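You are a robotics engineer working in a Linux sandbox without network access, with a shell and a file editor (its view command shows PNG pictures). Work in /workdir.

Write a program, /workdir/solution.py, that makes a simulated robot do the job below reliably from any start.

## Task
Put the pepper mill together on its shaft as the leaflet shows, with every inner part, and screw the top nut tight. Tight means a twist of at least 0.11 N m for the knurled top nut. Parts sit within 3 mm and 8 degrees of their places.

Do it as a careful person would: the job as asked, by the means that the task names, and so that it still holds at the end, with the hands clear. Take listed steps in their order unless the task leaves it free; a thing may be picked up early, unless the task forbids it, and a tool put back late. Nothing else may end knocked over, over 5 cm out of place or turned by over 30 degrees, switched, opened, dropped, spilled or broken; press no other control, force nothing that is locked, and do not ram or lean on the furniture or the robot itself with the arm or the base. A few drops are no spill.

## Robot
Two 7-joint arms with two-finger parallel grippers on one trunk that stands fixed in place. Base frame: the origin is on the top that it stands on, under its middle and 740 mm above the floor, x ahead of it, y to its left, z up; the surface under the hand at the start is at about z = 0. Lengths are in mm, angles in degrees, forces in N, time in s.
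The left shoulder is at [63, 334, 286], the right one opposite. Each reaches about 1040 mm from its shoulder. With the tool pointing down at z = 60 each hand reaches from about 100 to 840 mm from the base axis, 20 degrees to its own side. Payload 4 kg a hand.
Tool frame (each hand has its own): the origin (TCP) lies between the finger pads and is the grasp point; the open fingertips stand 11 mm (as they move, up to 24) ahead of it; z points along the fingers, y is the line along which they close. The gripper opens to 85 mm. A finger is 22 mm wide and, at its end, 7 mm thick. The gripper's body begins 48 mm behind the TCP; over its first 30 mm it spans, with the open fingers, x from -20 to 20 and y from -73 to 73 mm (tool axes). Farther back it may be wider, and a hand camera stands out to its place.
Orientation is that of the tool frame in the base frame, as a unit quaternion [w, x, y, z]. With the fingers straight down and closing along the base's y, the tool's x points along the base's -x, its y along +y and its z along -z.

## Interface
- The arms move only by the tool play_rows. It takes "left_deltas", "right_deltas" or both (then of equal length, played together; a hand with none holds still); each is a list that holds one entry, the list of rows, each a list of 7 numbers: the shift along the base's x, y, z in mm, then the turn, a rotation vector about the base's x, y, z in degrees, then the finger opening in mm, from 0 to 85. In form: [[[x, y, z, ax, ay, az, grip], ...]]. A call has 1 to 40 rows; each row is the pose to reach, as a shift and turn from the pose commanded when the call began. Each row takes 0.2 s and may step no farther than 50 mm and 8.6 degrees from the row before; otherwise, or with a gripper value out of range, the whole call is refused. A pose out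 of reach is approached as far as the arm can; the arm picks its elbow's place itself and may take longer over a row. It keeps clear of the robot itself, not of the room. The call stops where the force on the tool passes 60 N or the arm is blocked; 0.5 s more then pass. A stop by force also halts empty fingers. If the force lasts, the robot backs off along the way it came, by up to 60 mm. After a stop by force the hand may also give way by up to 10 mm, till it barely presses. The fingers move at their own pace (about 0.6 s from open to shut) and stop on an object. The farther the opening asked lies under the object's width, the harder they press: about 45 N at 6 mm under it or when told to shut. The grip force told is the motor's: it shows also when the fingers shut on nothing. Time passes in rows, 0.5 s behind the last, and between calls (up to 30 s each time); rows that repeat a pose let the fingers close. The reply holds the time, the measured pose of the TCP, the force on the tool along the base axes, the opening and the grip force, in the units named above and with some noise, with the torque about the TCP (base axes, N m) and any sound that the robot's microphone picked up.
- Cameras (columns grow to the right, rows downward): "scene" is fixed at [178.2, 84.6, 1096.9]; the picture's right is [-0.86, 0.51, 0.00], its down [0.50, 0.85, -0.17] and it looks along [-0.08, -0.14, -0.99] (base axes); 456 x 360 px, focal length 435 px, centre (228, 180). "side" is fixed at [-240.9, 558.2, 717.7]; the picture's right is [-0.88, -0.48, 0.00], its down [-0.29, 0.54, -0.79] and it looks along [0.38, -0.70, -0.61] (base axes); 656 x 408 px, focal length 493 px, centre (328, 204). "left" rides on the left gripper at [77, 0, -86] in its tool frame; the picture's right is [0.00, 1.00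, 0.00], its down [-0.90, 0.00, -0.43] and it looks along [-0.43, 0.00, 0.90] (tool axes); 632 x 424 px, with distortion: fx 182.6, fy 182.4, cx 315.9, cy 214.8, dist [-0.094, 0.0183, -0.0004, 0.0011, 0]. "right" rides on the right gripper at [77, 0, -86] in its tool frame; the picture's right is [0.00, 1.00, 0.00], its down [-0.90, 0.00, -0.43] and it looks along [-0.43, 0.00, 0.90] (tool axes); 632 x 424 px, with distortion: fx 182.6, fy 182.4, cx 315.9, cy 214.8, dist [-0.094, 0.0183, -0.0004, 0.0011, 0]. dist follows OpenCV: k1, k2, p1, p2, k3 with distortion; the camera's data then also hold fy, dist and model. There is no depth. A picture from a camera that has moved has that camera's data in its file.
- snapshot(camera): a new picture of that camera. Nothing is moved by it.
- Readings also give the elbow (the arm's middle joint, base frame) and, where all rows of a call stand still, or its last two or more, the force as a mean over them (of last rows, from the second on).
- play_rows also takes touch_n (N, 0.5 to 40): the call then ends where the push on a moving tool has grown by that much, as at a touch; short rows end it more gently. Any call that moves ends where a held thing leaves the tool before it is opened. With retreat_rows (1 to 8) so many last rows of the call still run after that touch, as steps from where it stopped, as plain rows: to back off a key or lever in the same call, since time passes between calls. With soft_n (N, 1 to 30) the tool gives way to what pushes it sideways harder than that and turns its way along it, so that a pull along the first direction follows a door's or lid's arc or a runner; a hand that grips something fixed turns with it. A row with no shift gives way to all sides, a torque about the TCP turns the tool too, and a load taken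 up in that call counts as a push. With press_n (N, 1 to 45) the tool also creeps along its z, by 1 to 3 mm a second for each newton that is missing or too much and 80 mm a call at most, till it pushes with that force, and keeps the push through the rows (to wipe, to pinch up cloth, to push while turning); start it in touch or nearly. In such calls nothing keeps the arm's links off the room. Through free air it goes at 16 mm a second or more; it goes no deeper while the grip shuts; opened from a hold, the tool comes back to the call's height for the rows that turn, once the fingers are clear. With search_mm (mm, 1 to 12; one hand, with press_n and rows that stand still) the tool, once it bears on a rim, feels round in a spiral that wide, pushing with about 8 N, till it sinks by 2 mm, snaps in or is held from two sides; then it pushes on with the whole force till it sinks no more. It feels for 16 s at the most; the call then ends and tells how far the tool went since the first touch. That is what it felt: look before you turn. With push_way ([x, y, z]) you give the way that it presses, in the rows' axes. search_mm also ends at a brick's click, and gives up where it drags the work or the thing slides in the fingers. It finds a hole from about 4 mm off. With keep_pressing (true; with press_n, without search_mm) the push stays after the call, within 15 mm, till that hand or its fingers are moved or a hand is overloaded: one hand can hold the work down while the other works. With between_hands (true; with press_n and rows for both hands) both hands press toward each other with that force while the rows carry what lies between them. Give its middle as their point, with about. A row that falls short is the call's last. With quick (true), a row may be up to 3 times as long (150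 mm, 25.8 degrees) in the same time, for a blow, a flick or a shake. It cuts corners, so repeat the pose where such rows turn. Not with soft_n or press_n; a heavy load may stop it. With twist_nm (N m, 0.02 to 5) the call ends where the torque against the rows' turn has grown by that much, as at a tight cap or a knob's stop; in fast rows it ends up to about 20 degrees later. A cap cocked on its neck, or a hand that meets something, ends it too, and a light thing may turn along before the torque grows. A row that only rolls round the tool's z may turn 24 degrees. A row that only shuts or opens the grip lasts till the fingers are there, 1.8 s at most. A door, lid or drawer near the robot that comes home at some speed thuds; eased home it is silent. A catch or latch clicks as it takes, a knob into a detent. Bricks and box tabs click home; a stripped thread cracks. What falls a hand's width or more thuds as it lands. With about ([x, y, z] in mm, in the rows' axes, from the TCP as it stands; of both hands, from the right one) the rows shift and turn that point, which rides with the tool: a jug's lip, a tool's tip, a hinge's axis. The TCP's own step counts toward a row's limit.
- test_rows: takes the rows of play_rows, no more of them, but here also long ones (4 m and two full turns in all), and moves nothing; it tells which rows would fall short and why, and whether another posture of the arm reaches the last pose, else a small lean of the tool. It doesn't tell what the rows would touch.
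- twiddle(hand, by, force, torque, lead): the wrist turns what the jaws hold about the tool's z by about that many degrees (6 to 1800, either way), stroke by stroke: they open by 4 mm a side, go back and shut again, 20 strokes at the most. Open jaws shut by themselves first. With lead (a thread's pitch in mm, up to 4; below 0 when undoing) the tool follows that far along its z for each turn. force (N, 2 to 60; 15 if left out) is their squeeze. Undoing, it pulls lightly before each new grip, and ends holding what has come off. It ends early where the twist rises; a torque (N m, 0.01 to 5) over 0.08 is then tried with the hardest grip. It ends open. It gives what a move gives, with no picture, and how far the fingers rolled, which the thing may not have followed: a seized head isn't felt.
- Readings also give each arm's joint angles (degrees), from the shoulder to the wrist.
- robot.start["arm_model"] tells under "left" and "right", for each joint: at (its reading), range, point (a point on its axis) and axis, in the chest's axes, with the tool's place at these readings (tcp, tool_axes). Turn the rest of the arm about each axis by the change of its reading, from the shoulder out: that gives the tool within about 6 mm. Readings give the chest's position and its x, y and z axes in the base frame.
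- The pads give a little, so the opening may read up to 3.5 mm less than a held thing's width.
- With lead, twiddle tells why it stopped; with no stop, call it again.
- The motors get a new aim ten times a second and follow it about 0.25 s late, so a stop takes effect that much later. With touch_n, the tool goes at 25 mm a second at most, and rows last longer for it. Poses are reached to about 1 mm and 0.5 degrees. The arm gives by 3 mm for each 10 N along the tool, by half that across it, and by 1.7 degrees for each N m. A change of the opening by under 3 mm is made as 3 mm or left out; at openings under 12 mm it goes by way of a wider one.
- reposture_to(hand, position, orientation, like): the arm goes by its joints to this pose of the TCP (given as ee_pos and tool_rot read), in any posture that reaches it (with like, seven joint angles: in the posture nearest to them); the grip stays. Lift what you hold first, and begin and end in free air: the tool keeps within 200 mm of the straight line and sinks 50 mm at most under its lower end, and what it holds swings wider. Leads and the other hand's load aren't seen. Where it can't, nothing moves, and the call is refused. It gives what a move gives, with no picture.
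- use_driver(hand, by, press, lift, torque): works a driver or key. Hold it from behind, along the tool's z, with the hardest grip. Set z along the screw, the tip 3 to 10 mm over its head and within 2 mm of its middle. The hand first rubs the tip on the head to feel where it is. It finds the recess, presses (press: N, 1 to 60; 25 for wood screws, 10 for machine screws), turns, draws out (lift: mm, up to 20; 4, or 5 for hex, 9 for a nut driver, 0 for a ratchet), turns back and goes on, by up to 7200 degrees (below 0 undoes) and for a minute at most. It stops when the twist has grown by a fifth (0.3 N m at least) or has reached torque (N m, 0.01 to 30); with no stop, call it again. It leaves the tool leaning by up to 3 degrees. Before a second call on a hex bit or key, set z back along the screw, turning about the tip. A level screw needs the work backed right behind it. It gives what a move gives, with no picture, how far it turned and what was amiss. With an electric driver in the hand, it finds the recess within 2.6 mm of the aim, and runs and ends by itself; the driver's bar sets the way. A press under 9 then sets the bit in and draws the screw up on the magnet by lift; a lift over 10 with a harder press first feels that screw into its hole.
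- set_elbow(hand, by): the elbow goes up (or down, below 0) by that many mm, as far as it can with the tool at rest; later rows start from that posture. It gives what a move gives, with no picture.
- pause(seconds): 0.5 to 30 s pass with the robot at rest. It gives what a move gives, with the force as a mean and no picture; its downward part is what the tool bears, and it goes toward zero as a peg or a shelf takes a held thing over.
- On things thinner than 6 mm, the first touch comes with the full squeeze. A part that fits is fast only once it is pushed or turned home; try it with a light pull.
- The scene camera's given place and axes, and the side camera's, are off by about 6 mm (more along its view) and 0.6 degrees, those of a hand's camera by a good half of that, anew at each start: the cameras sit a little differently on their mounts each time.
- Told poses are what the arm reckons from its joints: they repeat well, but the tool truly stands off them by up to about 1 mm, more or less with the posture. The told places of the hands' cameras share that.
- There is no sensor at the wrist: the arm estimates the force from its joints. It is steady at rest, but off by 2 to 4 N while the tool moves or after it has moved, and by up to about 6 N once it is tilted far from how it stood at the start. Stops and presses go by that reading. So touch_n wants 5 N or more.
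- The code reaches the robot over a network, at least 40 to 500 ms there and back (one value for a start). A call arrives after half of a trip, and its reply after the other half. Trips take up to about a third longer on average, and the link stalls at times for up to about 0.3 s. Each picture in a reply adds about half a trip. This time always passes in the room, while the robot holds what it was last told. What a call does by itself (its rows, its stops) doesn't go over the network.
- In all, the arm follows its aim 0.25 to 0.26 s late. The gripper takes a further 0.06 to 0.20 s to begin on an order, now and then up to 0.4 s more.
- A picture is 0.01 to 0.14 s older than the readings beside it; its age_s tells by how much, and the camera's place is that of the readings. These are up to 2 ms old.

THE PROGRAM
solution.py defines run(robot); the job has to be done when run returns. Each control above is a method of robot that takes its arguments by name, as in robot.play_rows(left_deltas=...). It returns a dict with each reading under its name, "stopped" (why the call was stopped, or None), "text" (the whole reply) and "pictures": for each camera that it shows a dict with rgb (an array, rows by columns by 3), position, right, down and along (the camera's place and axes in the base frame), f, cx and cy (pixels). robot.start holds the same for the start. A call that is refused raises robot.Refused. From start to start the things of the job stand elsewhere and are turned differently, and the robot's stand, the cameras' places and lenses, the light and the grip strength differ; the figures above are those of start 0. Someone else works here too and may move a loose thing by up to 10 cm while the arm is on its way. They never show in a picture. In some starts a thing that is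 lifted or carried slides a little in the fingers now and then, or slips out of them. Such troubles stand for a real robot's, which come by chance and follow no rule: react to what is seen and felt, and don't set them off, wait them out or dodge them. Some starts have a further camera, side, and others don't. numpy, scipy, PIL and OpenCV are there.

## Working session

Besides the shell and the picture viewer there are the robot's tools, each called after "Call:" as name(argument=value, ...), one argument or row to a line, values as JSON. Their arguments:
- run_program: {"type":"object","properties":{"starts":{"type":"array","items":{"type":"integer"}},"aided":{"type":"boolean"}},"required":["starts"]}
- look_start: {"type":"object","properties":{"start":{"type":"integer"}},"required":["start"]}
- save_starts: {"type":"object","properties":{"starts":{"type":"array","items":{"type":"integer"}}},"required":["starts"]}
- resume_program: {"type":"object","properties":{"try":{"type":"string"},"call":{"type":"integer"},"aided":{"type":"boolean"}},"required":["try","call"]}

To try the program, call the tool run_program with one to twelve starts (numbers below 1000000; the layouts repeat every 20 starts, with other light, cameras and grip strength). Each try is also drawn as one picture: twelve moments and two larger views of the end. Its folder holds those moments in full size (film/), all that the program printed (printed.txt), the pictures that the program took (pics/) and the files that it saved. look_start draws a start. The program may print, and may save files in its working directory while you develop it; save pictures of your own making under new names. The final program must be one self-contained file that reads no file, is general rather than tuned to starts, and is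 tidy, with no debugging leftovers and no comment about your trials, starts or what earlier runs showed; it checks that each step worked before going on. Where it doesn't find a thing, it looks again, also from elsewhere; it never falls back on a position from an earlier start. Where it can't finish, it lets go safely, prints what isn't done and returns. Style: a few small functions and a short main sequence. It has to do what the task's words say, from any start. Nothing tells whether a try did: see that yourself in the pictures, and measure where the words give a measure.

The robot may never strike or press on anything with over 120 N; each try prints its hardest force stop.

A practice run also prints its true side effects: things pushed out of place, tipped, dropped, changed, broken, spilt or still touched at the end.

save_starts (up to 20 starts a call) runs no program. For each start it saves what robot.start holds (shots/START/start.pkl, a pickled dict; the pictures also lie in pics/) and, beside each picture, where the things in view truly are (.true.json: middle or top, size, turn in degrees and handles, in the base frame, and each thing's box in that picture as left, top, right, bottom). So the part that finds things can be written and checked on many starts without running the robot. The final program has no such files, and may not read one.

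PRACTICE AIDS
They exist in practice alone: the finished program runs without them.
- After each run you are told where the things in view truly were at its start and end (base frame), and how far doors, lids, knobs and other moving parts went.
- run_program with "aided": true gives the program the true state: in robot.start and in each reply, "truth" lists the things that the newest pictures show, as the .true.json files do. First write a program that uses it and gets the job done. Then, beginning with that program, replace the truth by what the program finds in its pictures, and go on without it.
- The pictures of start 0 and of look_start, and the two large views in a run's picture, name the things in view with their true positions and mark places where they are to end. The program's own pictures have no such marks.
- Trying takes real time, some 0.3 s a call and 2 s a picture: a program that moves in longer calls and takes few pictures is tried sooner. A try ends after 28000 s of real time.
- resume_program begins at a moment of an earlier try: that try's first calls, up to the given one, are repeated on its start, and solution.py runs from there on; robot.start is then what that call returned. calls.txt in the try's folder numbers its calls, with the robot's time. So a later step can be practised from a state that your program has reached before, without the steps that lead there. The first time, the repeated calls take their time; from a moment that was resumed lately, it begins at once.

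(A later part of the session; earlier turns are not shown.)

```bash
cd /workdir && wc -l src/* && cat src/a_head* src/b_parts* src/c_motion* src/d_cell*
```

```text
   38 src/a_head.py
  106 src/b_parts.py
  325 src/c_motion.py
   89 src/d_cell.py
  199 src/e_eyes.py
  150 src/f_plans.py
  204 src/g_finding.py
  298 src/h_skills.py
 1409 total
"""Puts the pepper mill together on its shaft and screws the top nut tight.

Lengths are in mm and angles in degrees, in the robot's base frame.
"""
from collections import Counter, namedtuple
from contextlib import suppress
from functools import lru_cache
from itertools import product

import cv2
import numpy as np
from scipy.optimize import least_squares, linear_sum_assignment
from scipy.spatial.transform import Rotation

UP = np.array([0.0, 0.0, 1.0])
FLAT = np.array([1.0, 1.0, 0.0])
YAWS = np.arange(0.0, 360.0, 15.0)
CAMERA = np.array([77.0, 0.0, -86.0])
TRAVEL_Z = 215.0
SHAFT_TOP = 159.0
SQUARE_TOP = 138.0
LOWEST_OVER_SHAFT = 114.0
STROKE = 150
GRAIN = 3.0
EASY = 35.0
FAIR, GOOD, SURE = 0.3, 1.0, 1.7
GRID_STEP = 3.0
GRID = np.stack(np.meshgrid(np.arange(-450, 600, GRID_STEP), np.arange(-540, 541, GRID_STEP), 0.0, indexing="ij"), -1)[:, :, 0]


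class Trouble(Exception):
    """A step did not work."""


class Refusal(Trouble):
    """The robot would not do a call."""


# ---------------------------------------------------------------- the parts

# Warmth, greenness and brightness of each finish, as logarithms against the table's: facing sideways, then up.
WALNUT, MAPLE, NYLON, BLACK, BRASS, STEEL, IRON, WIRE, HOLE = range(9)
FINISHES = np.float32([
    [[0.72, -0.08, -0.80], [0.78, -0.07, -0.32]],
    [[0.64, 0.01, 0.00], [0.71, 0.02, 0.50]],
    [[0.42, -0.03, 0.15], [0.48, -0.03, 0.65]],
    [[0.15, -0.02, -0.70], [0.39, -0.04, -0.42]],
    [[0.95, 0.13, -0.35], [1.08, 0.13, 0.22]],
    [[0.16, -0.01, -0.25], [0.45, -0.03, 0.35]],
    [[0.18, -0.03, -0.42], [0.39, -0.04, 0.10]],
    [[0.33, -0.02, 0.00], [0.35, -0.02, 0.10]],
    [[0.40, -0.03, -0.45], [0.40, -0.03, -0.45]]])
SPREAD = np.float32([0.13, 0.04, 0.3])
EVENNESS = np.float32([0.6, 1, 1, 1, 0.25, 1, 1, 1, 0.5])


class Place(namedtuple("Place", "origin turn")):
    """A frame: the middle of a part's bottom with z along its axis, or a tool's."""

    def __matmul__(self, inner):
        return Place(self.at(inner.origin), self.turn * inner.turn)

    def at(self, points):
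        return self.origin + self.turn.apply(points)

    def inverse(self):
        return Place(-self.turn.inv().apply(self.origin), self.turn.inv())

    def shifted(self, shift):
        return Place(self.origin + shift, self.turn)

    @property
    def axis(self):
        return self.turn.apply(UP)

    @property
    def tilt(self):
        return np.degrees(np.arccos(np.clip(self.axis[2], -1, 1)))

    @property
    def heading(self):
        return np.degrees(np.arctan2(self.axis[1], self.axis[0]))


class Part:
    """A turned part.

    Its seat is the height of its bottom in the mill, and its band (width, from, to) is where it is gripped.
    The corners of its outline are (radius, height), with a third number where the finish changes.
    It can lie at the given tilts, and a reversible one is the same either way up. It may stand proud of its seat when it
    is let go; press is the finger opening and the force with which it is then pushed home.
    """

    def __init__(self, name, seat, band, outline, lying=(90,), reversible=False, square=False, proud=4, press=None):
        self.name, self.seat, self.band, self.lying = name, seat, band, lying
        self.reversible, self.square, self.proud, self.press = reversible, square, proud, press
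        self.corners = np.array([corner[:2] for corner in outline], float)
        self.sides = np.roll(self.corners, -1, 0) - self.corners
        self.finishes = np.array([[c[2] for c in outline[:k + 1] if len(c) > 2][-1] for k in range(len(outline))])
        self.width, (self.radius, self.height) = band[0], self.corners.max(0)
        self.ends = self.height, self.height / 2, self.height / 2
        self.shoulder = max((z for r, z in self.corners if r > self.width / 2 + 2), default=-np.inf)
        self.tipping = np.degrees(np.arctan2(self.corners[1, 0], self.height / 2))
        self.cylinders = [(self.radius, 0.0, self.height)] if seat else [(self.radius, 0.0, 18.0), (4.0, 18.0, self.height)]
        self.spheres = np.array([(k * (r - GRAIN) * np.cos(a), k * (r - GRAIN) * np.sin(a), z, GRAIN) for r, low, high in self.cylinders
                                 for z in np.linspace(low + GRAIN, high - GRAIN, int((high - low) / 35) + 2)
                                 for k, a in [(0, 0)] + [(1, a) for a in np.linspace(0, 2 * np.pi, int(r / 2.5), False)]])

    def resting(self, xy, tilt=0.0, heading=0.0):
        """The place of the part on the table with its middle over xy and its top tilted toward heading."""
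        turn = Rotation.from_euler("ZY", [heading, tilt], degrees=True)
        height = (self.corners @ [abs(np.sin(np.radians(tilt))), -np.cos(np.radians(tilt))]).max()
        return Place(np.r_[xy[:2], height] - turn.apply(UP) * FLAT * self.height / 2, turn)

    def middle(self, place):
        return place.at(self.height / 2 * UP)


FOOT, CONE, RING, SPRING, BODY, COLLAR, BUSH, DISC, HEAD, COLLET, NUT = PARTS = [
    Part("foot", 0, (6, 112, 134), lying=(100,), outline=[
        (0, 0, WALNUT), (27, 0), (27, 14), (25.5, 18), (17.5, 18), (17.5, 10, STEEL), (3.4, 10), (3.4, 138), (2.8, 159), (0, 159)]),
    Part("grinding cone", 10, (22, 1.5, 7), lying=(90, 109), square=True, outline=[
        (4, 0, IRON), (11, 0), (10, 8), (8, 16), (4, 16, HOLE)]),
    Part("grinding ring", 10, (33, 7, 18), reversible=True, outline=[
        (12.5, 0, STEEL), (16.5, 0), (16.5, 18), (12, 18, HOLE)]),
    Part("spring", 26, (13, 7, 18), reversible=True, outline=[
        (4.5, 0, WIRE), (6.5, 0), (6.5, 18), (4.5, 18, HOLE)]),
    Part("body", 18, (33, 79, 92), lying=(92,), press=(22, 15), outline=[
        (17, 0, WALNUT), (26, 0), (26, 10), (20, 50), (24, 76), (16.5, 76), (16.5, 92), (13, 92), (13, 20), (17, 20)]),
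    Part("collar", 94, (51, 1.5, 10), reversible=True, press=(39, 15), outline=[
        (17, 0, MAPLE), (25.5, 0), (25.5, 10), (17, 10)]),
    Part("guide bush", 101.5, (32, 10, 17), lying=(68, 90), proud=8, press=(14, 45), outline=[
        (5, 0, NYLON), (12.5, 0), (12.5, 8.5), (16, 8.5), (16, 17), (4.5, 17, HOLE)]),
    Part("drive disc", 118, (30, 1.5, 9), square=True, press=(14, 15), outline=[
        (4, 0, BLACK), (15, 0), (15, 9), (4, 9, HOLE)]),
    Part("head", 104, (52, 10, 24), lying=(90, 130), press=(14, 15), outline=[
        (17.5, 0, WALNUT), (23, 0), (23, 6), (26, 19), (22, 32), (12, 39), (4.5, 40), (4.5, 26), (17.5, 26)]),
    Part("collet", 144, (21, 1.5, 8), press=(12, 15), outline=[
        (4, 0, BRASS), (10.5, 0), (10.5, 4), (9.2, 8), (3.5, 8)]),
    Part("top nut", 152, (21, 2, 10), lying=(90, 149), proud=9, press=(0, 0), outline=[
        (3, 0, STEEL), (8, 0), (10.5, 1.3), (10.3, 13.8), (4.5, 17.3), (0, 18), (0, 12, HOLE), (3, 12)]),
]


# ---------------------------------------------------------------- geometry and clearance

POST = [(0, 0, 52, 0, 38), (0, 0, 36, 0, 80), (0, 0, 16, 0, 800), (-75, 0, 32, 78, 118),
        (-35, 0, 30, 78, 100), (30, 0, 29, 78, 100), (60, 13, 18, 78, 100), (60, -13, 18, 78, 100)]


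def attitude(yaw, lean=0.0):
    """The tool pointing down, turned by yaw; with a lean above 0 its camera is on the upper side."""
    angles = np.stack(np.broadcast_arrays(yaw, np.add(lean, 180.0)), axis=-1)
    return Rotation.from_euler("ZY", angles, degrees=True)


def fingertip(opening):
    """How far the fingertips stand ahead of the TCP."""
    return 24.0 - 0.9 * (57.0 - np.sqrt(57.0 ** 2 - (opening / 2 - 4.7) ** 2))


def hand_spheres(opening):
    """Spheres (x, y, z, radius; tool frame) that cover the gripper, its cameras and the wrist."""
    y, tip = opening / 2, fingertip(opening)
    half = [(x, y + 3.5, tip - back, 3.5) for x in (-7.5, 0, 7.5) for back in (3.5, 12)]
    half += [(x, *rest) for x in (-6, 6) for rest in (
        (y + 6, tip - 24, 6), (y + 15, tip - 42, 13), (0.6 * y + 30, tip - 62, 13), (0.3 * y + 47, tip - 86, 13))]
    half += [(0, 20, -68, 20), (56, 24, -155, 27), (-44, 6, -94, 17), (80, 4, -95, 22)]
    axis = [(0, 0, z, r) for z, r in ((-112, 40), (-150, 42), (-190, 46), (-230, 48), (-270, 48))]
    return np.array(half + [(x, -y, z, r) for x, y, z, r in half] + axis)


def cylinder_gaps(points, cylinders):
    """Distances from points to the nearest of some upright cylinders (x, y, radius, bottom, top)."""
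    x, y, radius, bottom, top = np.array(cylinders, np.float32).T
    p = points[..., None].astype(np.float32)
    out = np.hypot(p[..., 0, :] - x, p[..., 1, :] - y) - radius
    up = np.maximum(bottom - p[..., 2, :], p[..., 2, :] - top)
    return (np.hypot(np.maximum(out, 0), np.maximum(up, 0)) + np.minimum(np.maximum(out, up), 0)).min(-1)


def spheres_over(cylinders):
    """Spheres (x, y, z, radius) that cover upright cylinders."""
    return np.array([(x, y, z, 1.1 * r + 1) for x, y, r, low, high in cylinders
                     for z in np.linspace(low, high, 2 * int((high - low) / r / 0.8) + 3)[1::2]]).reshape(-1, 4)


def room_gaps(points, leaflet):
    """Distances from points to the leaflet (the place of its front edge), the wall behind it and the neighbours' work."""
    x, y, z = np.moveaxis(points, -1, 0)
    neighbours = np.maximum(485 - np.abs(y), z - np.where(np.abs(y) > 560, 280, 115))
    if leaflet is None:
        return np.min([neighbours, z - 270, 510 - x], axis=0)
    back, side, _ = np.moveaxis((points - leaflet.origin) @ leaflet.turn.as_matrix(), -1, 0)
    wedge = np.max([0.5 * z - 0.866 * back, np.abs(side) - 210, z - 270], axis=0) - 3
    wall = abs(leaflet.origin[0]) + 210 - np.sign(leaflet.origin[0]) * x
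    return np.min([neighbours, wedge, wall], axis=0)


class Chain:
    """An arm's kinematics, for many postures at once."""

    def __init__(self, model, chest):
        self.at, self.range = np.array(model["at"]), np.array(model["range"])
        self.axis = np.array(model["axis"]) / np.linalg.norm(model["axis"], axis=1)[:, None]
        self.point, self.tcp = np.add(model["point"], chest), np.add(model["tcp"], chest)
        self.tool = Rotation.from_matrix(np.transpose(model["tool_axes"])).as_matrix()
        self.base = (*self.point[0, :2], 48, 0, 335)

    def forward(self, q):
        """TCPs, tool axes, joint points and joint axes of the postures q."""
        turn, shift, points, axes = np.tile(np.eye(3), (len(q), 1, 1)), 0.0, [], []
        for i in range(7):
            points.append(turn @ self.point[i] + shift)
            axes.append(turn @ self.axis[i])
            turn = turn @ Rotation.from_rotvec(np.outer(q[:, i] - self.at[i], self.axis[i]), degrees=True).as_matrix()
            shift = points[-1] - turn @ self.point[i]
        return turn @ self.tcp + shift, turn @ self.tool, np.stack(points, 1), np.stack(axes, 1)

    def solve(self, tcp, axes, q=None):
        """Postures with the elbow up (or near q) for these poses, and which of them get there."""
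        fresh = q is None
        if fresh:
            x, y, _ = (tcp - 309 * axes[:, :, 2] - self.point[0]).T
            q = np.tile([0.0, 25, 0, 110, 0, 45, 0], (len(axes), 1))
            q[:, 0] = np.degrees(np.arctan2(y, x)) * self.axis[0, 2]
        for _ in range(30 if fresh else 8):
            at, tool, points, joints = self.forward(q)
            miss = np.c_[(tcp - at) / 200, Rotation.from_matrix(axes @ tool.transpose(0, 2, 1)).as_rotvec()]
            jacobian = np.concatenate([np.cross(joints, at[:, None] - points) / 200, joints], 2)
            weighted = jacobian * np.array([1, 1, 0.05, 1, 1, 1, 3])[:, None]
            square = weighted.transpose(0, 2, 1) @ jacobian + 1e-3 * np.eye(6)
            step = np.degrees(weighted @ np.linalg.solve(square, miss[..., None]))[..., 0]
            q = q + step / np.maximum(1, np.abs(step).max(1) / 25)[:, None]
            q[:, 6] = (q[:, 6] + 180) % 360 - 180
            flip = fresh & (np.abs(q[:, 4]) > 50) & (np.maximum(np.abs(q[:, 4]), 65) + np.abs(q[:, 6]) > 225)
            q[flip, 4:] = q[flip, 4:] * [1, -1, 1] - np.sign(q[flip, 4:]) * [180, 0, 180]
            q[:, :6] = np.clip(q[:, :6], self.range[:6, 0] + 3, self.range[:6, 1] - 3)
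        return q, (np.linalg.norm(miss, axis=1) < 0.005) & (np.abs(q[:, 6]) < 160)

    def spheres(self, q, hand):
        """Centres and radii of spheres that cover the hand, the forearm and the upper arm."""
        tcp, tool, points, _ = self.forward(q)
        links = [points[:, a] + k * (points[:, b] - points[:, a])
                 for a, b, ks in ((5, 3, np.arange(0, 1, 0.2)), (3, 1, np.arange(0, 0.9, 0.12))) for k in ks]
        centres = np.concatenate([tcp[:, None] + hand[:, :3] @ tool.transpose(0, 2, 1), np.stack(links, 1)], 1)
        return centres, np.r_[hand[:, 3], np.full(len(links), 52.0)]


# ---------------------------------------------------------------- an arm

# A way is a path of the TCP at one turn, with the postures at its ends. A load is a part, its place in the tool's
# frame, its width between the pads, the tilt at which it is to be set down (None if it is to go on the shaft), and
# how much is wrong with holding it so.
Way = namedtuple("Way", "score arm first last path turn")
Load = namedtuple("Load", "part place width goal flaw", defaults=[None, 0.0])


def shape_of(opening, load=None):
    """Spheres that cover a hand and what it holds."""
    if load is None:
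        return hand_spheres(opening)
    return np.vstack([hand_spheres(opening), np.c_[load.place.at(load.part.spheres[:, :3]), load.part.spheres[:, 3]]])


class Arm:
    """One arm with its gripper and camera."""

    def __init__(self, cell, name):
        self.cell, self.name, self.side = cell, name, 1 if name == "left" else -1
        self.chain = Chain(cell.state["arm_model"][name], cell.state["chest position"])
        self.rest = self.chain.solve(np.array([[110.0, 630 * self.side, 420]]), attitude([90 * self.side]).as_matrix())[0][0]
        self.opening, self.load, self.mount = 85.0, None, np.zeros(6)
        self.waiting, self.parked, self.came = self.rest, False, None

    def read(self, what):
        return np.array(self.cell.state[f"{self.name}_{what}"], float)

    @property
    def joints(self):
        return self.read("joint angles")

    @property
    def tcp(self):
        return self.read("ee_pos")

    @property
    def turn(self):
        return Rotation.from_quat(np.roll(self.read("tool_rot"), -1))

    @property
    def tool(self):
        return Place(self.tcp, self.turn)

    @property
    def held(self):
        """The place of the load."""
        return self.tool @ self.load.place

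    @property
    def other(self):
        return self.cell.arms[self is self.cell.arms[0]]

    def cylinders(self, q):
        """Upright cylinders that cover the arm in a posture."""
        centres, radii = self.chain.spheres(q[None], hand_spheres(self.opening))
        return [self.chain.base] + [(x, y, 0.9 * r, z - 0.7 * r, z + 0.7 * r) for (x, y, z), r in zip(centres[0], radii) if r > 12]

    def clearance(self, q, shape, obstacles):
        """The least gap, for each posture, between the arm and all around it; only a load may touch the table."""
        centres, radii = self.chain.spheres(q, shape)
        table = centres[..., 2] + np.where((centres[..., 2] > radii) | (radii == GRAIN), 14, 0)
        gaps = np.min([cylinder_gaps(centres, obstacles), room_gaps(centres, self.cell.leaflet), table], axis=0)
        own = cylinder_gaps(centres[:, :len(shape)], [self.chain.base])
        return np.minimum((gaps - radii).min(1), (own - shape[:, 3]).min(1))

    def ways(self, paths, turns, shape, skip=(), cost=0.0, start=None):
        """Those tool paths (candidates, waypoints, 3) that the arm can follow at their turns, the best first.

        After troubles the order is shaken, so that a way that fails is not taken again and again.
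        """
        obstacles = self.cell.obstacles(skip) + self.other.cylinders(self.other.waiting)
        alive, axes, gap = np.arange(len(paths)), turns.as_matrix(), np.full(len(paths), np.inf)
        first = q = None
        for k in range(paths.shape[1]):
            before = q
            q, reached = self.chain.solve(paths[alive, k], axes[alive], q)
            gap[alive] = np.minimum(gap[alive], self.clearance(q, shape, obstacles))
            keep = reached & (gap[alive] > 0) & (before is None or np.abs(q - before).max(1) < 45)
            alive, first, q = alive[keep], (q if first is None else first)[keep], q[keep]
            if not len(alive):
                return []
        strain = np.maximum(np.abs(q[:, [3, 5, 6]]) - [135, 100, 130], 0).sum(1) + np.maximum(30 - q[:, 3], 0)
        effort = 0.025 * np.abs(first - (self.joints if start is None else start)).max(1) + 4 * (q[:, 5] < 10)
        chance = min(self.cell.troubles, 6) * self.cell.random.uniform(-1, 1, len(q))
        score = (cost + 150 / (np.abs(gap) + 1))[alive] + 0.3 * strain + effort + chance
        return [Way(score[i], self, first[i], q[i], paths[alive[i]], turns[int(alive[i])]) for i in np.argsort(score)]

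    def play(self, poses, **options):
        """Follows the poses (TCP, turn, opening); returns why the arm was stopped, or None."""
        for first in range(0, len(poses), 40):
            rows = [[*map(float, tcp - self.tcp), *map(float, (turn * self.turn.inv()).as_rotvec(degrees=True)), float(opening)]
                    for tcp, turn, opening in poses[first:first + 40]]
            self.opening = rows[-1][6]
            stopped = self.cell.call("play_rows", **{f"{self.name}_deltas": [rows]}, **options)
            if stopped:
                return stopped

    def reach(self, points=None, turn=None, opening=None, step=30.0, spin=7.0, hold=1, **options):
        """Goes in straight lines through points, turning on the first; returns why it was stopped, or None."""
        points = np.vstack([self.tcp, self.tcp if points is None else points])
        swing = np.zeros(3) if turn is None else (turn * self.turn.inv()).as_rotvec()
        counts = np.linalg.norm(np.diff(points, axis=0), axis=1) // step + 1
        counts[0] = max(counts[0], np.degrees(np.linalg.norm(swing)) // spin + 1)
        tcps = [tcp for a, b, count in zip(points, points[1:], counts) for tcp in np.linspace(a, b, int(count) + 1)[1:]]
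        return self.play([(tcp, Rotation.from_rotvec(min(k / counts[0], 1) * swing) * self.turn, self.opening if opening is None else opening)
                          for k, tcp in enumerate(tcps + hold * tcps[-1:], 1)], **options)

    def move(self, *pose, **options):
        """Like reach, where nothing should be in the way."""
        stopped = self.reach(*pose, **options)
        if stopped:
            raise Trouble(stopped)

    def settle(self, tcp, turn):
        """Moves to a pose nearby and trims what is left of the error."""
        for _ in range(4):
            self.move(tcp, turn, step=15.0, hold=2)
            if np.linalg.norm(self.tcp - tcp) < 0.4:
                return

    def route(self, start, goal, shape, other):
        """Postures that lead clear of everything from start to goal, with the other arm in the posture other; or None."""
        ends, obstacles = np.array([start, goal]), self.cell.obstacles() + self.other.cylinders(other)
        slack, levels = self.clearance(ends, shape, obstacles) - 2, self.chain.forward(ends)[0][:, 2]

        def free(a, b):
            path = np.linspace(a, b, int(np.abs(b - a).max() / 2.5) + 2)
            heights = self.chain.forward(path)[0][:, 2]
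            if heights.min() < levels.min() - 15 or heights.max() > max(levels.max() + 100, 600):
                return False
            need = np.minimum(20, (slack + 0.5 * np.abs(path[:, None] - ends).max(2)).min(1))
            return (self.clearance(path, shape, obstacles) >= need).all()

        if free(*ends):
            return ends
        random = self.cell.random
        for spread in (0.2, 0.4, 0.6, 0.8, 1.0, 1.0):
            vias = start + random.uniform(-0.2, 1.2, (60, 1)).clip(0, 1) * (goal - start)
            vias += spread * (random.normal(size=(60, 7)) * [30, 20, 8, 20, 15, 25, 40] + [0, -20, 0, 20, 0, 0, 0])
            vias = np.clip(vias, self.chain.range[:, 0] + 5, self.chain.range[:, 1] - 5)
            vias = vias[self.clearance(vias, shape, obstacles) > 25]
            routes = [np.array([start, a, b, goal]) for a, b in product(
                [via for via in vias if free(start, via)], [via for via in vias if free(via, goal)])]
            for route in sorted(routes, key=lambda route: np.linalg.norm(np.diff(route, axis=0), axis=1).sum())[:40]:
                if free(*route[1:3]):
                    return route

    def trace(self, route, opening):
        """Leads the tool along the path that it takes when the joints follow a route."""
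        tcps, tools, _, _ = self.chain.forward(np.vstack([np.linspace(a, b, 300) for a, b in zip(route, route[1:])]))
        turns = Rotation.from_matrix(tools)
        effort = np.cumsum(np.r_[0, np.maximum(np.linalg.norm(np.diff(tcps, axis=0), axis=1) / 36,
                                               (turns[1:] * turns[:-1].inv()).magnitude() / np.radians(6.5))])
        picks = np.searchsorted(effort, np.linspace(0, effort[-1], int(effort[-1]) + 2)[1:] - 1e-9)
        self.play([(tcps[i], turns[int(i)], opening) for i in [*picks, picks[-1], picks[-1]]])

    def reposture(self, goal):
        """Goes by the joints to a posture nearby; returns whether the robot found a way."""
        tcp, tool, _, _ = self.chain.forward(goal[None])
        with suppress(Refusal):
            self.cell.call("reposture_to", hand=self.name, position=tcp[0].tolist(), like=goal.tolist(),
                           orientation=np.roll(Rotation.from_matrix(tool[0]).as_quat(), 1).tolist())
            return True

    def travel(self, goal, opening):
        """Takes the arm to the posture goal; by its joints if the wrist has to straighten on the way."""
        route = self.route(self.joints, goal, shape_of(max(opening, self.opening), self.load), self.other.joints)
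        if route is None:
            raise Trouble(f"no free way for the {self.name} arm")
        self.parked = False
        if route[:, 5].min() > 10 or route[:, 5].max() < -10:
            self.trace(route, opening)
        else:
            self.move(opening=opening)
            for a, b in zip(route, route[1:]):
                for posture in np.linspace(a, b, int(np.abs(b - a).max() / 60) + 2)[1:]:
                    if not self.reposture(posture):
                        self.trace([self.joints, posture], opening)
        if np.linalg.norm(self.tcp - self.chain.forward(goal[None])[0]) > 40:
            raise Trouble(f"the {self.name} arm did not get through")
        if np.abs(self.joints - goal)[[1, 3, 4, 5, 6]].max() > 15:
            self.reposture(goal)

    def park(self):
        """Takes the arm out to its own side."""
        if not self.parked:
            self.withdraw()
            self.travel(self.rest, self.opening)
            self.parked = True

    def go(self, way, opening):
        """Takes the arm to the beginning of a way, with the other one parked; empty fingers open to opening."""
        self.withdraw()
        self.other.park()
        self.travel(way.first, self.opening if self.load else opening)
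        self.came = way.path, opening

    def let_go(self):
        """Opens the fingers as far as there is room for on the way by which they came."""
        self.load = None
        self.move(opening=self.came[1], hold=3)

    def withdraw(self):
        """Goes back up the way by which the hand came."""
        if self.came:
            path, opening = self.came
            if not self.load and self.opening < opening:
                self.let_go()
            above = path[path[:, 2] > self.tcp[2] + 3][::-1]
            if len(above):
                aside = self.tcp - [np.interp(self.tcp[2], path[::-1, 2], column[::-1]) for column in path.T]
                self.move(above + aside * FLAT)
            self.came = None

    def look(self):
        return self.cell.look(self.name, self.mount)


# ---------------------------------------------------------------- the cell

class Cell:
    """The robot and what it knows of the table.

    The stack is the foot with the parts on its shaft; seated is the last of them that is known to be in its place.
    Fallen parts may lie any way up; trail is the last known place of a part that went missing.
    """

    def __init__(self, robot):
        self.robot, self.state = robot, dict(robot.start)
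        self.leaflet, self.places, self.stack, self.seated = None, {}, [FOOT], FOOT
        self.surveyed = self.tight = False
        self.fallen, self.trail = set(), FOOT.resting([200.0, 0.0])
        self.troubles, self.random = 0, np.random.default_rng(0)
        self.arms = [Arm(self, "left"), Arm(self, "right")]

    def call(self, control, **arguments):
        """Works a control of the robot and checks that no load was lost; returns why it was stopped, or None."""
        try:
            reply = getattr(self.robot, control)(**arguments)
        except self.robot.Refused as refusal:
            raise Refusal(f"{control} was refused: {refusal}") from refusal
        self.state.update(reply)
        stopped, arm = reply.get("stopped"), self.carrier
        if arm and arm.read("grip_width") < arm.load.width - 4.5:
            part, self.trail, arm.load = arm.load.part, arm.held, None
            raise Trouble(f"the {part.name} slipped out of the fingers")
        if stopped and "left the tool" in stopped:
            raise Trouble(stopped)
        return stopped

    def look(self, camera, mount=np.zeros(6)):
        self.call("snapshot", camera=camera)
        blockers = [spheres_over(POST + [arm.chain.base for arm in self.arms])]
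        for arm in self.arms:
            centres, radii = arm.chain.spheres(arm.joints[None], hand_spheres(arm.read("grip_width")))
            blockers.append(np.c_[centres[0] + arm.tcp - arm.chain.forward(arm.joints[None])[0], radii])
        return View(self.state["pictures"][camera], np.vstack(blockers), mount)

    @property
    def carrier(self):
        """The arm that holds a part, or None."""
        return next((arm for arm in self.arms if arm.load), None)

    @property
    def carried(self):
        return self.group(self.carrier.load.part, self.carrier.held) if self.carrier else {}

    @property
    def missing(self):
        return [part for part in PARTS if part not in [*self.places, *self.carried, *self.stack[1:]]]

    @property
    def mill(self):
        return self.places[FOOT].origin

    def group(self, part, place):
        """A part at a place; the foot comes with all that is on its shaft."""
        return {each: Place(place.at(each.seat * UP), place.turn) for each in self.stack} if part is FOOT else {part: place}

    def put(self, part, place):
        self.places.update(self.group(part, place))

    def forget(self, part):
        self.trail = self.places[part]
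        for each in self.group(part, self.places[part]):
            del self.places[each]

    def stack_up(self, part):
        self.stack.append(part)
        self.put(FOOT, self.places[FOOT])

    def unstack(self):
        self.forget(self.stack.pop())

    def obstacles(self, skip=()):
        """Upright cylinders that cover the camera post and the parts."""
        cylinders = list(POST)
        for part, place in self.places.items():
            for radius, low, high in () if part in skip else part.cylinders:
                cuts = np.linspace(low, high, 2 + int(place.tilt > 1) * int((high - low) / 25))
                for a, b in zip(place.at(np.outer(cuts[:-1], UP)), place.at(np.outer(cuts[1:], UP))):
                    rim = radius * np.sin(np.radians(place.tilt))
                    cylinders.append((*(a + b)[:2] / 2, np.hypot(radius, np.hypot(*(a - b)[:2]) / 2),
                                      min(a[2], b[2]) - rim, max(a[2], b[2]) + rim))
        return cylinders
```

```bash
cd /workdir && cat src/e_eyes* src/f_plans*
```

```text
# ---------------------------------------------------------------- seeing

def unit(vectors):
    return vectors / np.linalg.norm(vectors, axis=-1, keepdims=True)


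def around(profile, angles):
    """Points or directions (radius, height), turned about the z axis."""
    return np.stack([profile[..., 0] * np.cos(angles), profile[..., 0] * np.sin(angles), profile[..., 1] + 0 * angles], -1)


def first_hits(part, eye, rays):
    """How far along each ray the part is met; all in the part's frame."""
    (r0, z0), (b, a), (x, y, z) = part.corners.T, part.sides.T, rays.T[..., None]
    g, h = b * (eye[2] - z0) + a * r0, b * z
    dd, od, oo = x * x + y * y, eye[0] * x + eye[1] * y, eye[:2] @ eye[:2]
    root = np.sqrt(np.abs(a * a * (od * od - dd * oo) + dd * g * g - 2 * od * g * h + oo * h * h))
    t = (g * h - a * a * od - a * root) / (a * a * dd - h * h + 1e-12)
    r, z = np.hypot(eye[0] + t * x, eye[1] + t * y) - r0, eye[2] + t * z - z0
    on = (np.abs(r * a - z * b) < 0.01) & (np.abs((r * b + z * a) / (a * a + b * b) - 0.5) <= 0.5)
    return np.where(on, t, np.inf).min(1)


@lru_cache(None)
def patches_of(part):
    """Small patches that cover a part: their middles, their normals (as long as their areas) and finishes."""
    areas = 2 * np.pi * (part.corners[:, 0] + part.sides[:, 0] / 2) * np.linalg.norm(part.sides, axis=1)
    ends, k = np.r_[0, np.cumsum(areas)], np.arange(1000) + 0.5
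    side, share = np.divmod(np.interp(k / len(k) * ends[-1], ends, np.arange(len(ends))), 1)
    side, angles = side.astype(int), k * np.pi * (3 - np.sqrt(5))
    normals = around(unit(part.sides)[side, ::-1] * [1, -1], angles) * ends[-1] / len(k)
    return around(part.corners[side] + share[:, None] * part.sides[side], angles), normals, part.finishes[side]


def contours_of(part, eye):
    """Short pieces of a part's rims and of its outline as seen from eye: their middles and their spans."""
    way = unit(part.sides)
    sharp = ((way * np.roll(way, 1, 0)).sum(1) < 0.7) & (part.corners[:, 0] > 0)
    angles, rims = np.linspace(0, 2 * np.pi, 60, False), part.corners[sharp, None]
    points, spans = [around(rims, angles)], [around(rims * [angles[1], 0], angles + np.pi / 2)]
    for corner, side, (b, a) in zip(part.corners, part.sides, way):
        cos = (a * corner[0] + b * (eye[2] - corner[1])) / (a * np.hypot(*eye[:2]) + 1e-9)
        if a > 0 and abs(cos) < 1:
            count = int(np.linalg.norm(side) / 2.5) + 1
            angles = np.arctan2(eye[1], eye[0]) + np.arccos(cos) * np.array([[1], [-1]]) + np.zeros(count)
            points.append(around(corner + np.outer((np.arange(count) + 0.5) / count, side) + [0.05, 0], angles))
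            spans.append(around(side / count, angles))
    return [np.vstack([piece.reshape(-1, 3) for piece in pieces]) for pieces in (points, spans)]


def misfit(differences):
    """How badly colours with these differences agree."""
    return 0.5 * (differences * differences) @ SPREAD ** -2


def colours_against_table(rgb):
    """The warmth, greenness and brightness of each pixel against those of the bare table around it."""
    logs = np.log(rgb.astype(np.float32) + 10)
    blue = logs[..., 2] - logs[..., 0]
    colours = (logs - np.median(logs[blue >= np.percentile(blue, 80)], axis=0)) @ np.float32([[1, -0.5, 0], [0, 1, 1], [-1, -0.5, 0]])
    small, tint = cv2.resize(colours, None, fx=0.25, fy=0.25, interpolation=cv2.INTER_AREA), 0
    for _ in range(2):
        weight = np.exp(-2 * misfit(small - tint))[..., None]
        sums = cv2.GaussianBlur(np.dstack([small * weight, weight]), None, 6)
        tint = sums[..., :3] / (sums[..., 3:] + 0.04)
    return colours - cv2.resize(tint, logs.shape[1::-1])


class View:
    """A picture, its camera, and spheres that cover what of the robot may be in its way."""

    def __init__(self, picture, blockers, mount=np.zeros(6)):
        self.picture, self.blockers, self.image = picture, blockers, colours_against_table(picture["rgb"])
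        self.aim(mount)

    def aim(self, mount):
        """Corrects the camera's given place by a shift and a turn along its own axes."""
        axes = np.array([self.picture[name] for name in ("right", "down", "along")]).T
        self.eye = self.picture["position"] + axes @ mount[:3]
        self.axes = axes @ Rotation.from_rotvec(mount[3:], degrees=True).as_matrix()

    def pixels(self, points):
        x, y, z = np.moveaxis((points - self.eye) @ self.axes, -1, 0)
        x, y = x / np.maximum(z, 1), y / np.maximum(z, 1)
        k1, k2, p1, p2, k3 = self.picture.get("dist", np.zeros(5))
        r2 = np.minimum(x * x + y * y, 9)
        gain = 1 + r2 * (k1 + r2 * (k2 + r2 * k3)) + 2 * (p1 * y + p2 * x)
        f, fy = self.picture["f"], self.picture.get("fy", self.picture["f"])
        return np.stack([self.picture["cx"] + f * (x * gain + p2 * r2), self.picture["cy"] + fy * (y * gain + p1 * r2)], -1)

    def colours(self, points):
        """The colours at a table of points; not numbers outside of the picture."""
        if not points.size:
            return points
        return cv2.remap(self.image, np.float32(self.pixels(points)), None, cv2.INTER_LINEAR, borderValue=[np.nan] * 3)

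    def rays(self, points):
        """Directions and distances from the camera to points."""
        far = np.linalg.norm(points - self.eye, axis=-1)
        return (points - self.eye) / far[..., None], far

    def behind(self, points, spheres):
        """Which points lie behind one of the spheres."""
        (rays, far), (toward, near), radii = self.rays(points), self.rays(spheres[:, :3]), spheres[:, 3]
        cones = np.where(near > radii + 25, np.sqrt(np.abs(1 - (radii / near) ** 2)), 2)
        return ((rays @ toward.T > cones) & (far[:, None] > near - radii)).any(1)

    def shows(self, points, things=None):
        """Which points are in the picture, and hidden neither by the robot nor by the things."""
        size = np.array(self.image.shape[1::-1])
        shown = (np.abs(self.pixels(points) - size / 2) < size / 2 - 2).all(1)
        shown[shown] = ~self.behind(points[shown], self.blockers)
        for part, place in (things or {}).items():
            rays, far = self.rays(points[shown])
            shown[shown] = first_hits(part, place.inverse().at(self.eye), rays @ place.turn.as_matrix()) > far - 0.5
        return shown

    def shows_well(self, part, place):
        """Whether the camera looks down at most of a part's lower end."""
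        points = place.at(part.spheres[part.spheres[:, 2] < 50, :3])
        return self.rays(place.origin)[0][2] < -0.6 and self.shows(points).mean() > 0.8


class Sketch:
    """What a view should show of some things: shaded patches, pairs of points astride contours, and table around them."""

    def __init__(self, view, things, others, on_table):
        self.view, self.hiding = view, {**others, **things}
        self.add_patches(things)
        self.add_contours(things, on_table)
        self.size = self.areas.sum() + self.lengths.sum()

    def add_patches(self, things):
        rows = [(place.at(patches_of(part)[0]), place.turn.apply(patches_of(part)[1]), patches_of(part)[2])
                for part, place in things.items()]
        points, normals, finishes = map(np.concatenate, zip(*rows))
        rays, far = self.view.rays(points)
        areas = -(rays * normals).sum(1) * (self.view.picture["f"] / far) ** 2
        seen = areas > 0
        seen[seen] = self.view.shows(points[seen], self.hiding)
        rays, normals, shades = rays[seen], unit(normals[seen]), FINISHES[finishes[seen]]
        upward = np.clip(0.5 + rays[:, 2] - 2 * (rays * normals).sum(1) * normals[:, 2], 0, 1)
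        self.points, self.areas, self.evenness = points[seen], areas[seen], EVENNESS[finishes[seen]]
        self.shades = shades[:, 0] + np.float32(upward[:, None]) * (shades[:, 1] - shades[:, 0])

    def add_contours(self, things, on_table):
        view, rows = self.view, []
        for part, place in things.items():
            points, spans = contours_of(part, place.inverse().at(view.eye))
            rows.append((place.at(points), place.turn.apply(spans)))
        points, spans = map(np.concatenate, zip(*rows))
        seen = view.shows(points, self.hiding)
        points, (rays, far) = points[seen], view.rays(points[seen])
        across = np.cross(rays, spans[seen])
        pixel = unit(across) * far[:, None] / view.picture["f"]
        self.pairs = points + 0.7 * pixel, points - 0.7 * pixel
        self.lengths = np.linalg.norm(across, axis=1) * view.picture["f"] / far
        halo = np.vstack([points + 2.5 * pixel, points - 2.5 * pixel])
        bores, beyond = np.array([(*part.middle(place), 5.0) for part, place in things.items()]), 3 * halo - 2 * view.eye
        bare = view.shows(beyond, self.hiding) & ~view.behind(beyond, bores) & on_table
        self.halo, self.halo_areas = halo[bare], 3 * np.tile(self.lengths, 2)[bare]

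    def scores(self, shifts):
        """How much better than bare table the things explain the picture, at each of the shifts."""
        faces, halo, inner, outer = (self.view.colours(points + shifts[:, None]) for points in (self.points, self.halo, *self.pairs))
        terms = ((np.minimum(misfit(faces), 4) - np.minimum(misfit(faces - self.shades) * self.evenness, 6), self.areas),
                 (-np.clip(misfit(halo) - 1, 0, 3), self.halo_areas),
                 (10 * np.sqrt(np.linalg.norm(inner - outer, axis=-1)) - 3, self.lengths))
        return sum(np.nan_to_num(term) @ weights for term, weights in terms)


Match = namedtuple("Match", "shift score quality")


def match(views, things, reach, others=None, axes=np.eye(3)[:2], on_table=True):
    """The shift along axes, within about reach, at which the things fit the views best."""
    sketches = [Sketch(view, things, others or {}, on_table) for view in views]
    best, step, count = np.zeros(3), reach / 3, 3
    while step > reach / 60:
        shifts = best + step * np.array(list(product(range(-count, count + 1), repeat=len(axes)))) @ axes
        scores = sum(sketch.scores(shifts) for sketch in sketches)
        best, step, count = shifts[scores.argmax()], step / 2.5, 2
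    return Match(best, scores.max(), scores.max() / (sum(sketch.size for sketch in sketches) + 20))


def floor_map(views, height=0, slack=0, known=()):
    """The views' vote on each point of GRID: -1 for bare table, 1 for something within slack that is not a known cylinder."""
    points, votes, weights = (GRID + height * UP).reshape(-1, 3), 0.0, 1e-9
    for view in views:
        rays, far = view.rays(points)
        shown = rays[:, 2] < -0.55
        shown[shown] = view.shows(points[shown]) & ~view.behind(points[shown], spheres_over(known))
        weight = (shown * rays[:, 2] ** 4 * (view.picture["f"] / far) ** 2).reshape(GRID.shape[:2])
        stuff = (misfit(view.colours(GRID + height * UP)) > 2) & (weight > 0)
        near = cv2.distanceTransform(np.uint8(~stuff), cv2.DIST_L2, 5) * GRID_STEP <= slack
        votes, weights = votes + weight * (2 * near - 1), weights + weight
    return np.float32(votes / weights)


# ---------------------------------------------------------------- planning grips

Grip = namedtuple("Grip", "way load")


@lru_cache(None)
def hold(part, tilt=0, lean=0, goal=None, endwise=False):
    """The load with the band well between the pads, the fingers off the table, and little to fall when set down at goal."""
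    width, low, high = part.ends if endwise else part.band
    turn, tip = attitude(0, lean).inv() * part.resting([0, 0], tilt, 90 * endwise).turn, fingertip(width) * UP
    across, deep = (grid.ravel() for grid in np.meshgrid(np.arange(-12.0, 13), np.arange(-6.0, 26, 0.25)))
    axis = turn.apply(UP)
    origins = tip + np.c_[across, 0 * across, -deep] - axis * (low + high) / 2

    def over_table(pose):
        up = attitude(0, lean + pose - tilt).inv().apply(UP)
        return part.resting([0, 0], pose).origin[2] + (tip - origins) @ up - 11 * abs(up[0])

    line = origins[:, None] + np.outer(np.linspace(low, high, 15), axis) - tip
    cover = np.minimum(11 - np.abs(line[..., 0]), -line[..., 2]).clip(0, 3).mean(1)
    flaws = 5 * (3 - cover) + 0.7 * np.maximum(-over_table(goal or 0), 0) + 0.005 * (across ** 2 + deep ** 2)
    flaws += 99 * (over_table(tilt) < (0.99 if tilt or lean else low - 0.01))
    flaws += 99 * ((tip - origins) @ axis - 11 * abs(axis[0]) - 35 * max(axis[2], 0) < part.shoulder + 2)
    best = flaws.argmin()
    return Load(part, Place(origins[best], turn), width, goal, flaws[best]) if flaws[best] < 15 else None


def tool_paths(places, load, slant=False):
    """Ways of the tool from above to where its load is at these places, and the tool's turns."""
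    tools = [place @ load.place.inverse() for place in places]
    tcps, turns = np.array([tool.origin for tool in tools]), Rotation.concatenate([tool.turn for tool in tools])
    back = -turns.apply(UP) if slant else UP
    near = [tcps + distance * back for distance in (70, 40, 18, 0)]
    top = near[0] * FLAT + np.outer(np.maximum(TRAVEL_Z, tcps[:, 2] + 125), UP)
    return np.stack([top, (top + near[0]) / 2, *near], 1), turns


def grips(cell, part, place, arms, lean=0, side=1, goal=None, endwise=False):
    """The grips on a part with this lean, the best first; side tells which way its top points, and goal at what tilt it is to end."""
    tilt = round(place.tilt)
    load = hold(part, side * tilt, lean, goal and side * goal, endwise)
    if load is None:
        return []
    hand = hand_spheres(load.width)
    hand = hand[hand[:, 2] < -55]
    if (cylinder_gaps(load.place.inverse().at(hand[:, :3]), [(0, 0, *c) for c in part.cylinders]) < hand[:, 3] - 4).any():
        return []
    skews = YAWS if tilt % 180 == 0 else np.arange(-24, 25, 12) if goal == tilt else np.zeros(1)
    pivot = np.mean((part.ends if endwise else part.band)[1:]) * UP
    places = [part.resting([0, 0], side * tilt, place.heading + 90 - 90 * side + skew) for skew in skews]
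    paths, turns = tool_paths([each.shifted((place.at(pivot) - each.at(pivot)) * FLAT) for each in places], load, slant=True)
    shape, skip = shape_of(load.width + 16, load), cell.group(part, place)
    cost = 0.2 * abs(lean) + 3 * (lean < 0) + 0.6 * np.abs(skews) * bool(tilt % 180) + load.flaw + 0.2 * (goal or 0) * (goal != tilt and tilt < 120)
    return sorted((Grip(way, load) for arm in arms for way in arm.ways(paths, turns, shape, skip, cost)), key=lambda grip: grip.way.score)


def fitting_ways(arm, load, mill, sweep=0):
    """The ways down the shaft, from where the camera sees the mill, on which the wrist can turn clockwise by sweep."""
    turns = attitude(YAWS)
    over = mill - turns.apply(load.place.origin)
    low = over + load.part.seat * UP
    low[:, 2] = np.maximum(low[:, 2], LOWEST_OVER_SHAFT)
    paths = np.stack([over + (SHAFT_TOP + 35) * UP - turns.apply([30, 0, 0]), over + (SHAFT_TOP + 25) * UP, over + SHAFT_TOP * UP, low], 1)
    ways = arm.ways(paths, turns, shape_of(load.part.width + 12, load), arm.cell.stack)
    rolls = np.array([arm.side * way.last[6] for way in ways if way.score < 40])
    return [way for way in ways if all((np.abs(rolls - arm.side * way.last[6] - k) < 9).any() for k in range(0, sweep + 1, 15))]


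def fitters(cell, mill):
    """The arms that can fit parts to a mill standing there."""
    return [arm for arm in cell.arms if all(fitting_ways(arm, hold(part), mill, STROKE) for part in (BODY, COLLAR))]


def plan_tightening(cell, mill):
    """A way for one hand to the rim of the foot, and one for the other hand to the nut; or None."""
    rim = Load(FOOT, Place(np.array([9.0, 0, 23]), attitude(0, 64)).inverse(), 2 * FOOT.radius)
    paths, turns = tool_paths([FOOT.resting(mill, 0, yaw) for yaw in YAWS], rim, slant=True)
    ways = [way for arm in cell.arms for way in arm.ways(paths, turns, shape_of(74), PARTS)]
    for way in sorted(ways, key=lambda way: way.score)[:12]:
        way.arm.waiting = way.last
        turning = fitting_ways(way.arm.other, hold(NUT), mill, 270)
        way.arm.waiting = way.arm.rest
        if turning:
            return way, turning[0]


def workable(cell, mill):
    return bool(fitters(cell, mill) and plan_tightening(cell, mill))


def free_spots(cell, part):
    """Places in the open where a part can stand and be worked with, the handiest first."""
    spots = np.array([(x, y, 0.0) for x, y in product(np.arange(140, 341, 15), np.arange(-240, 241, 15))])
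    obstacles = cell.obstacles(cell.stack if part is FOOT else [part])
    room = np.min([cylinder_gaps(spots + z * UP, obstacles) for z in (5, 85)], axis=0) - part.radius
    room = np.minimum(room, room_gaps(spots, cell.leaflet) - 60 - part.radius)
    chance = 10 * cell.troubles * cell.random.random(len(spots))
    order = np.argsort(np.hypot(spots[:, 0] - 240, spots[:, 1]) - 3 * np.minimum(room, 55) + chance)
    chosen = []
    for spot in spots[order][room[order] > 18]:
        if len(chosen) < 12 and all(np.linalg.norm(spot - other) > 40 for other in chosen):
            chosen.append(spot)
    if part is FOOT:
        return sorted((spot for spot in chosen if workable(cell, spot)), key=lambda spot: -len(fitters(cell, spot)))
    arms = FOOT in cell.places and fitters(cell, cell.mill) or cell.arms
    return [spot for spot in chosen if any(grip.way.score < EASY - 5 for grip in grips(cell, part, part.resting(spot), arms))]


def shifting_grips(cell, part, place, choices):
    """The best grips of each choice (lean, side, goal, endwise), the best first."""
    places = [place, place @ Place(part.height * UP, attitude(0))] if part.reversible and place.tilt > 1 else [place]
    found = [grip for choice, each in product(choices, places) for grip in grips(cell, part, each, cell.arms, *choice)[:2]]
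    return sorted(found, key=lambda grip: grip.way.score)


def turning_grips(cell, part, place):
    """The grips that turn a fallen part so far that it settles upright, or at least on its side if it is upside down."""
    tilt, choices = round(place.tilt), []
    for side, lean in product((1, -1), (0, 15, 30, 50, 60, -15, -30, -40) if tilt else ()):
        goal = max(0, tilt - (lean + 40 if side > 0 else 60 - lean))
        if goal <= (90 if tilt > 120 else 0.73 * part.tipping):
            choices.append((lean, side, goal, False))
    return [grip for grip in shifting_grips(cell, part, place, choices) if grip.way.score < 1.4 * EASY]


def putting_way(arm, load, start, spots):
    """A way from the posture start to set the load down at one of the spots, where it can be turned further if need be; or None."""
    cell, part, shape = arm.cell, load.part, shape_of(load.width + 16, load)
    upright = abs(load.goal) < part.tipping
    crosswise = 8 * np.abs(np.cos(np.radians(YAWS))) * (not upright)
    for spot in spots:
        paths, turns = tool_paths([part.resting(spot, load.goal, yaw).shifted(12 * UP) for yaw in YAWS], load)
        for way in arm.ways(paths, turns, shape, cell.group(part, part.resting(spot)), crosswise, start)[:2]:
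            place = (Place(way.path[-1], way.turn) @ load.place).shifted(-12 * UP)
            if way.score < EASY and (upright or turning_grips(cell, part, place)):
                if arm.route(start, way.first, shape, arm.other.rest) is not None:
                    return way


def plan_shift(cell, part):
    """A grip with which a part can be brought into the open, and if possible turned toward upright."""
    place, spots = cell.places[part], free_spots(cell, part)
    tilt = round(place.tilt)
    plain = product((0, 15, -15, 30, -30, 45, -45, 60), (1, -1) if tilt % 180 else [1], [tilt], {False, tilt % 180 > 0 and part.height < 60})
    for grip in turning_grips(cell, part, place) + shifting_grips(cell, part, place, plain):
        if putting_way(grip.way.arm, grip.load, grip.way.first, spots):
            return grip
    raise Trouble(f"the {part.name} lies where no hand can take it")
```

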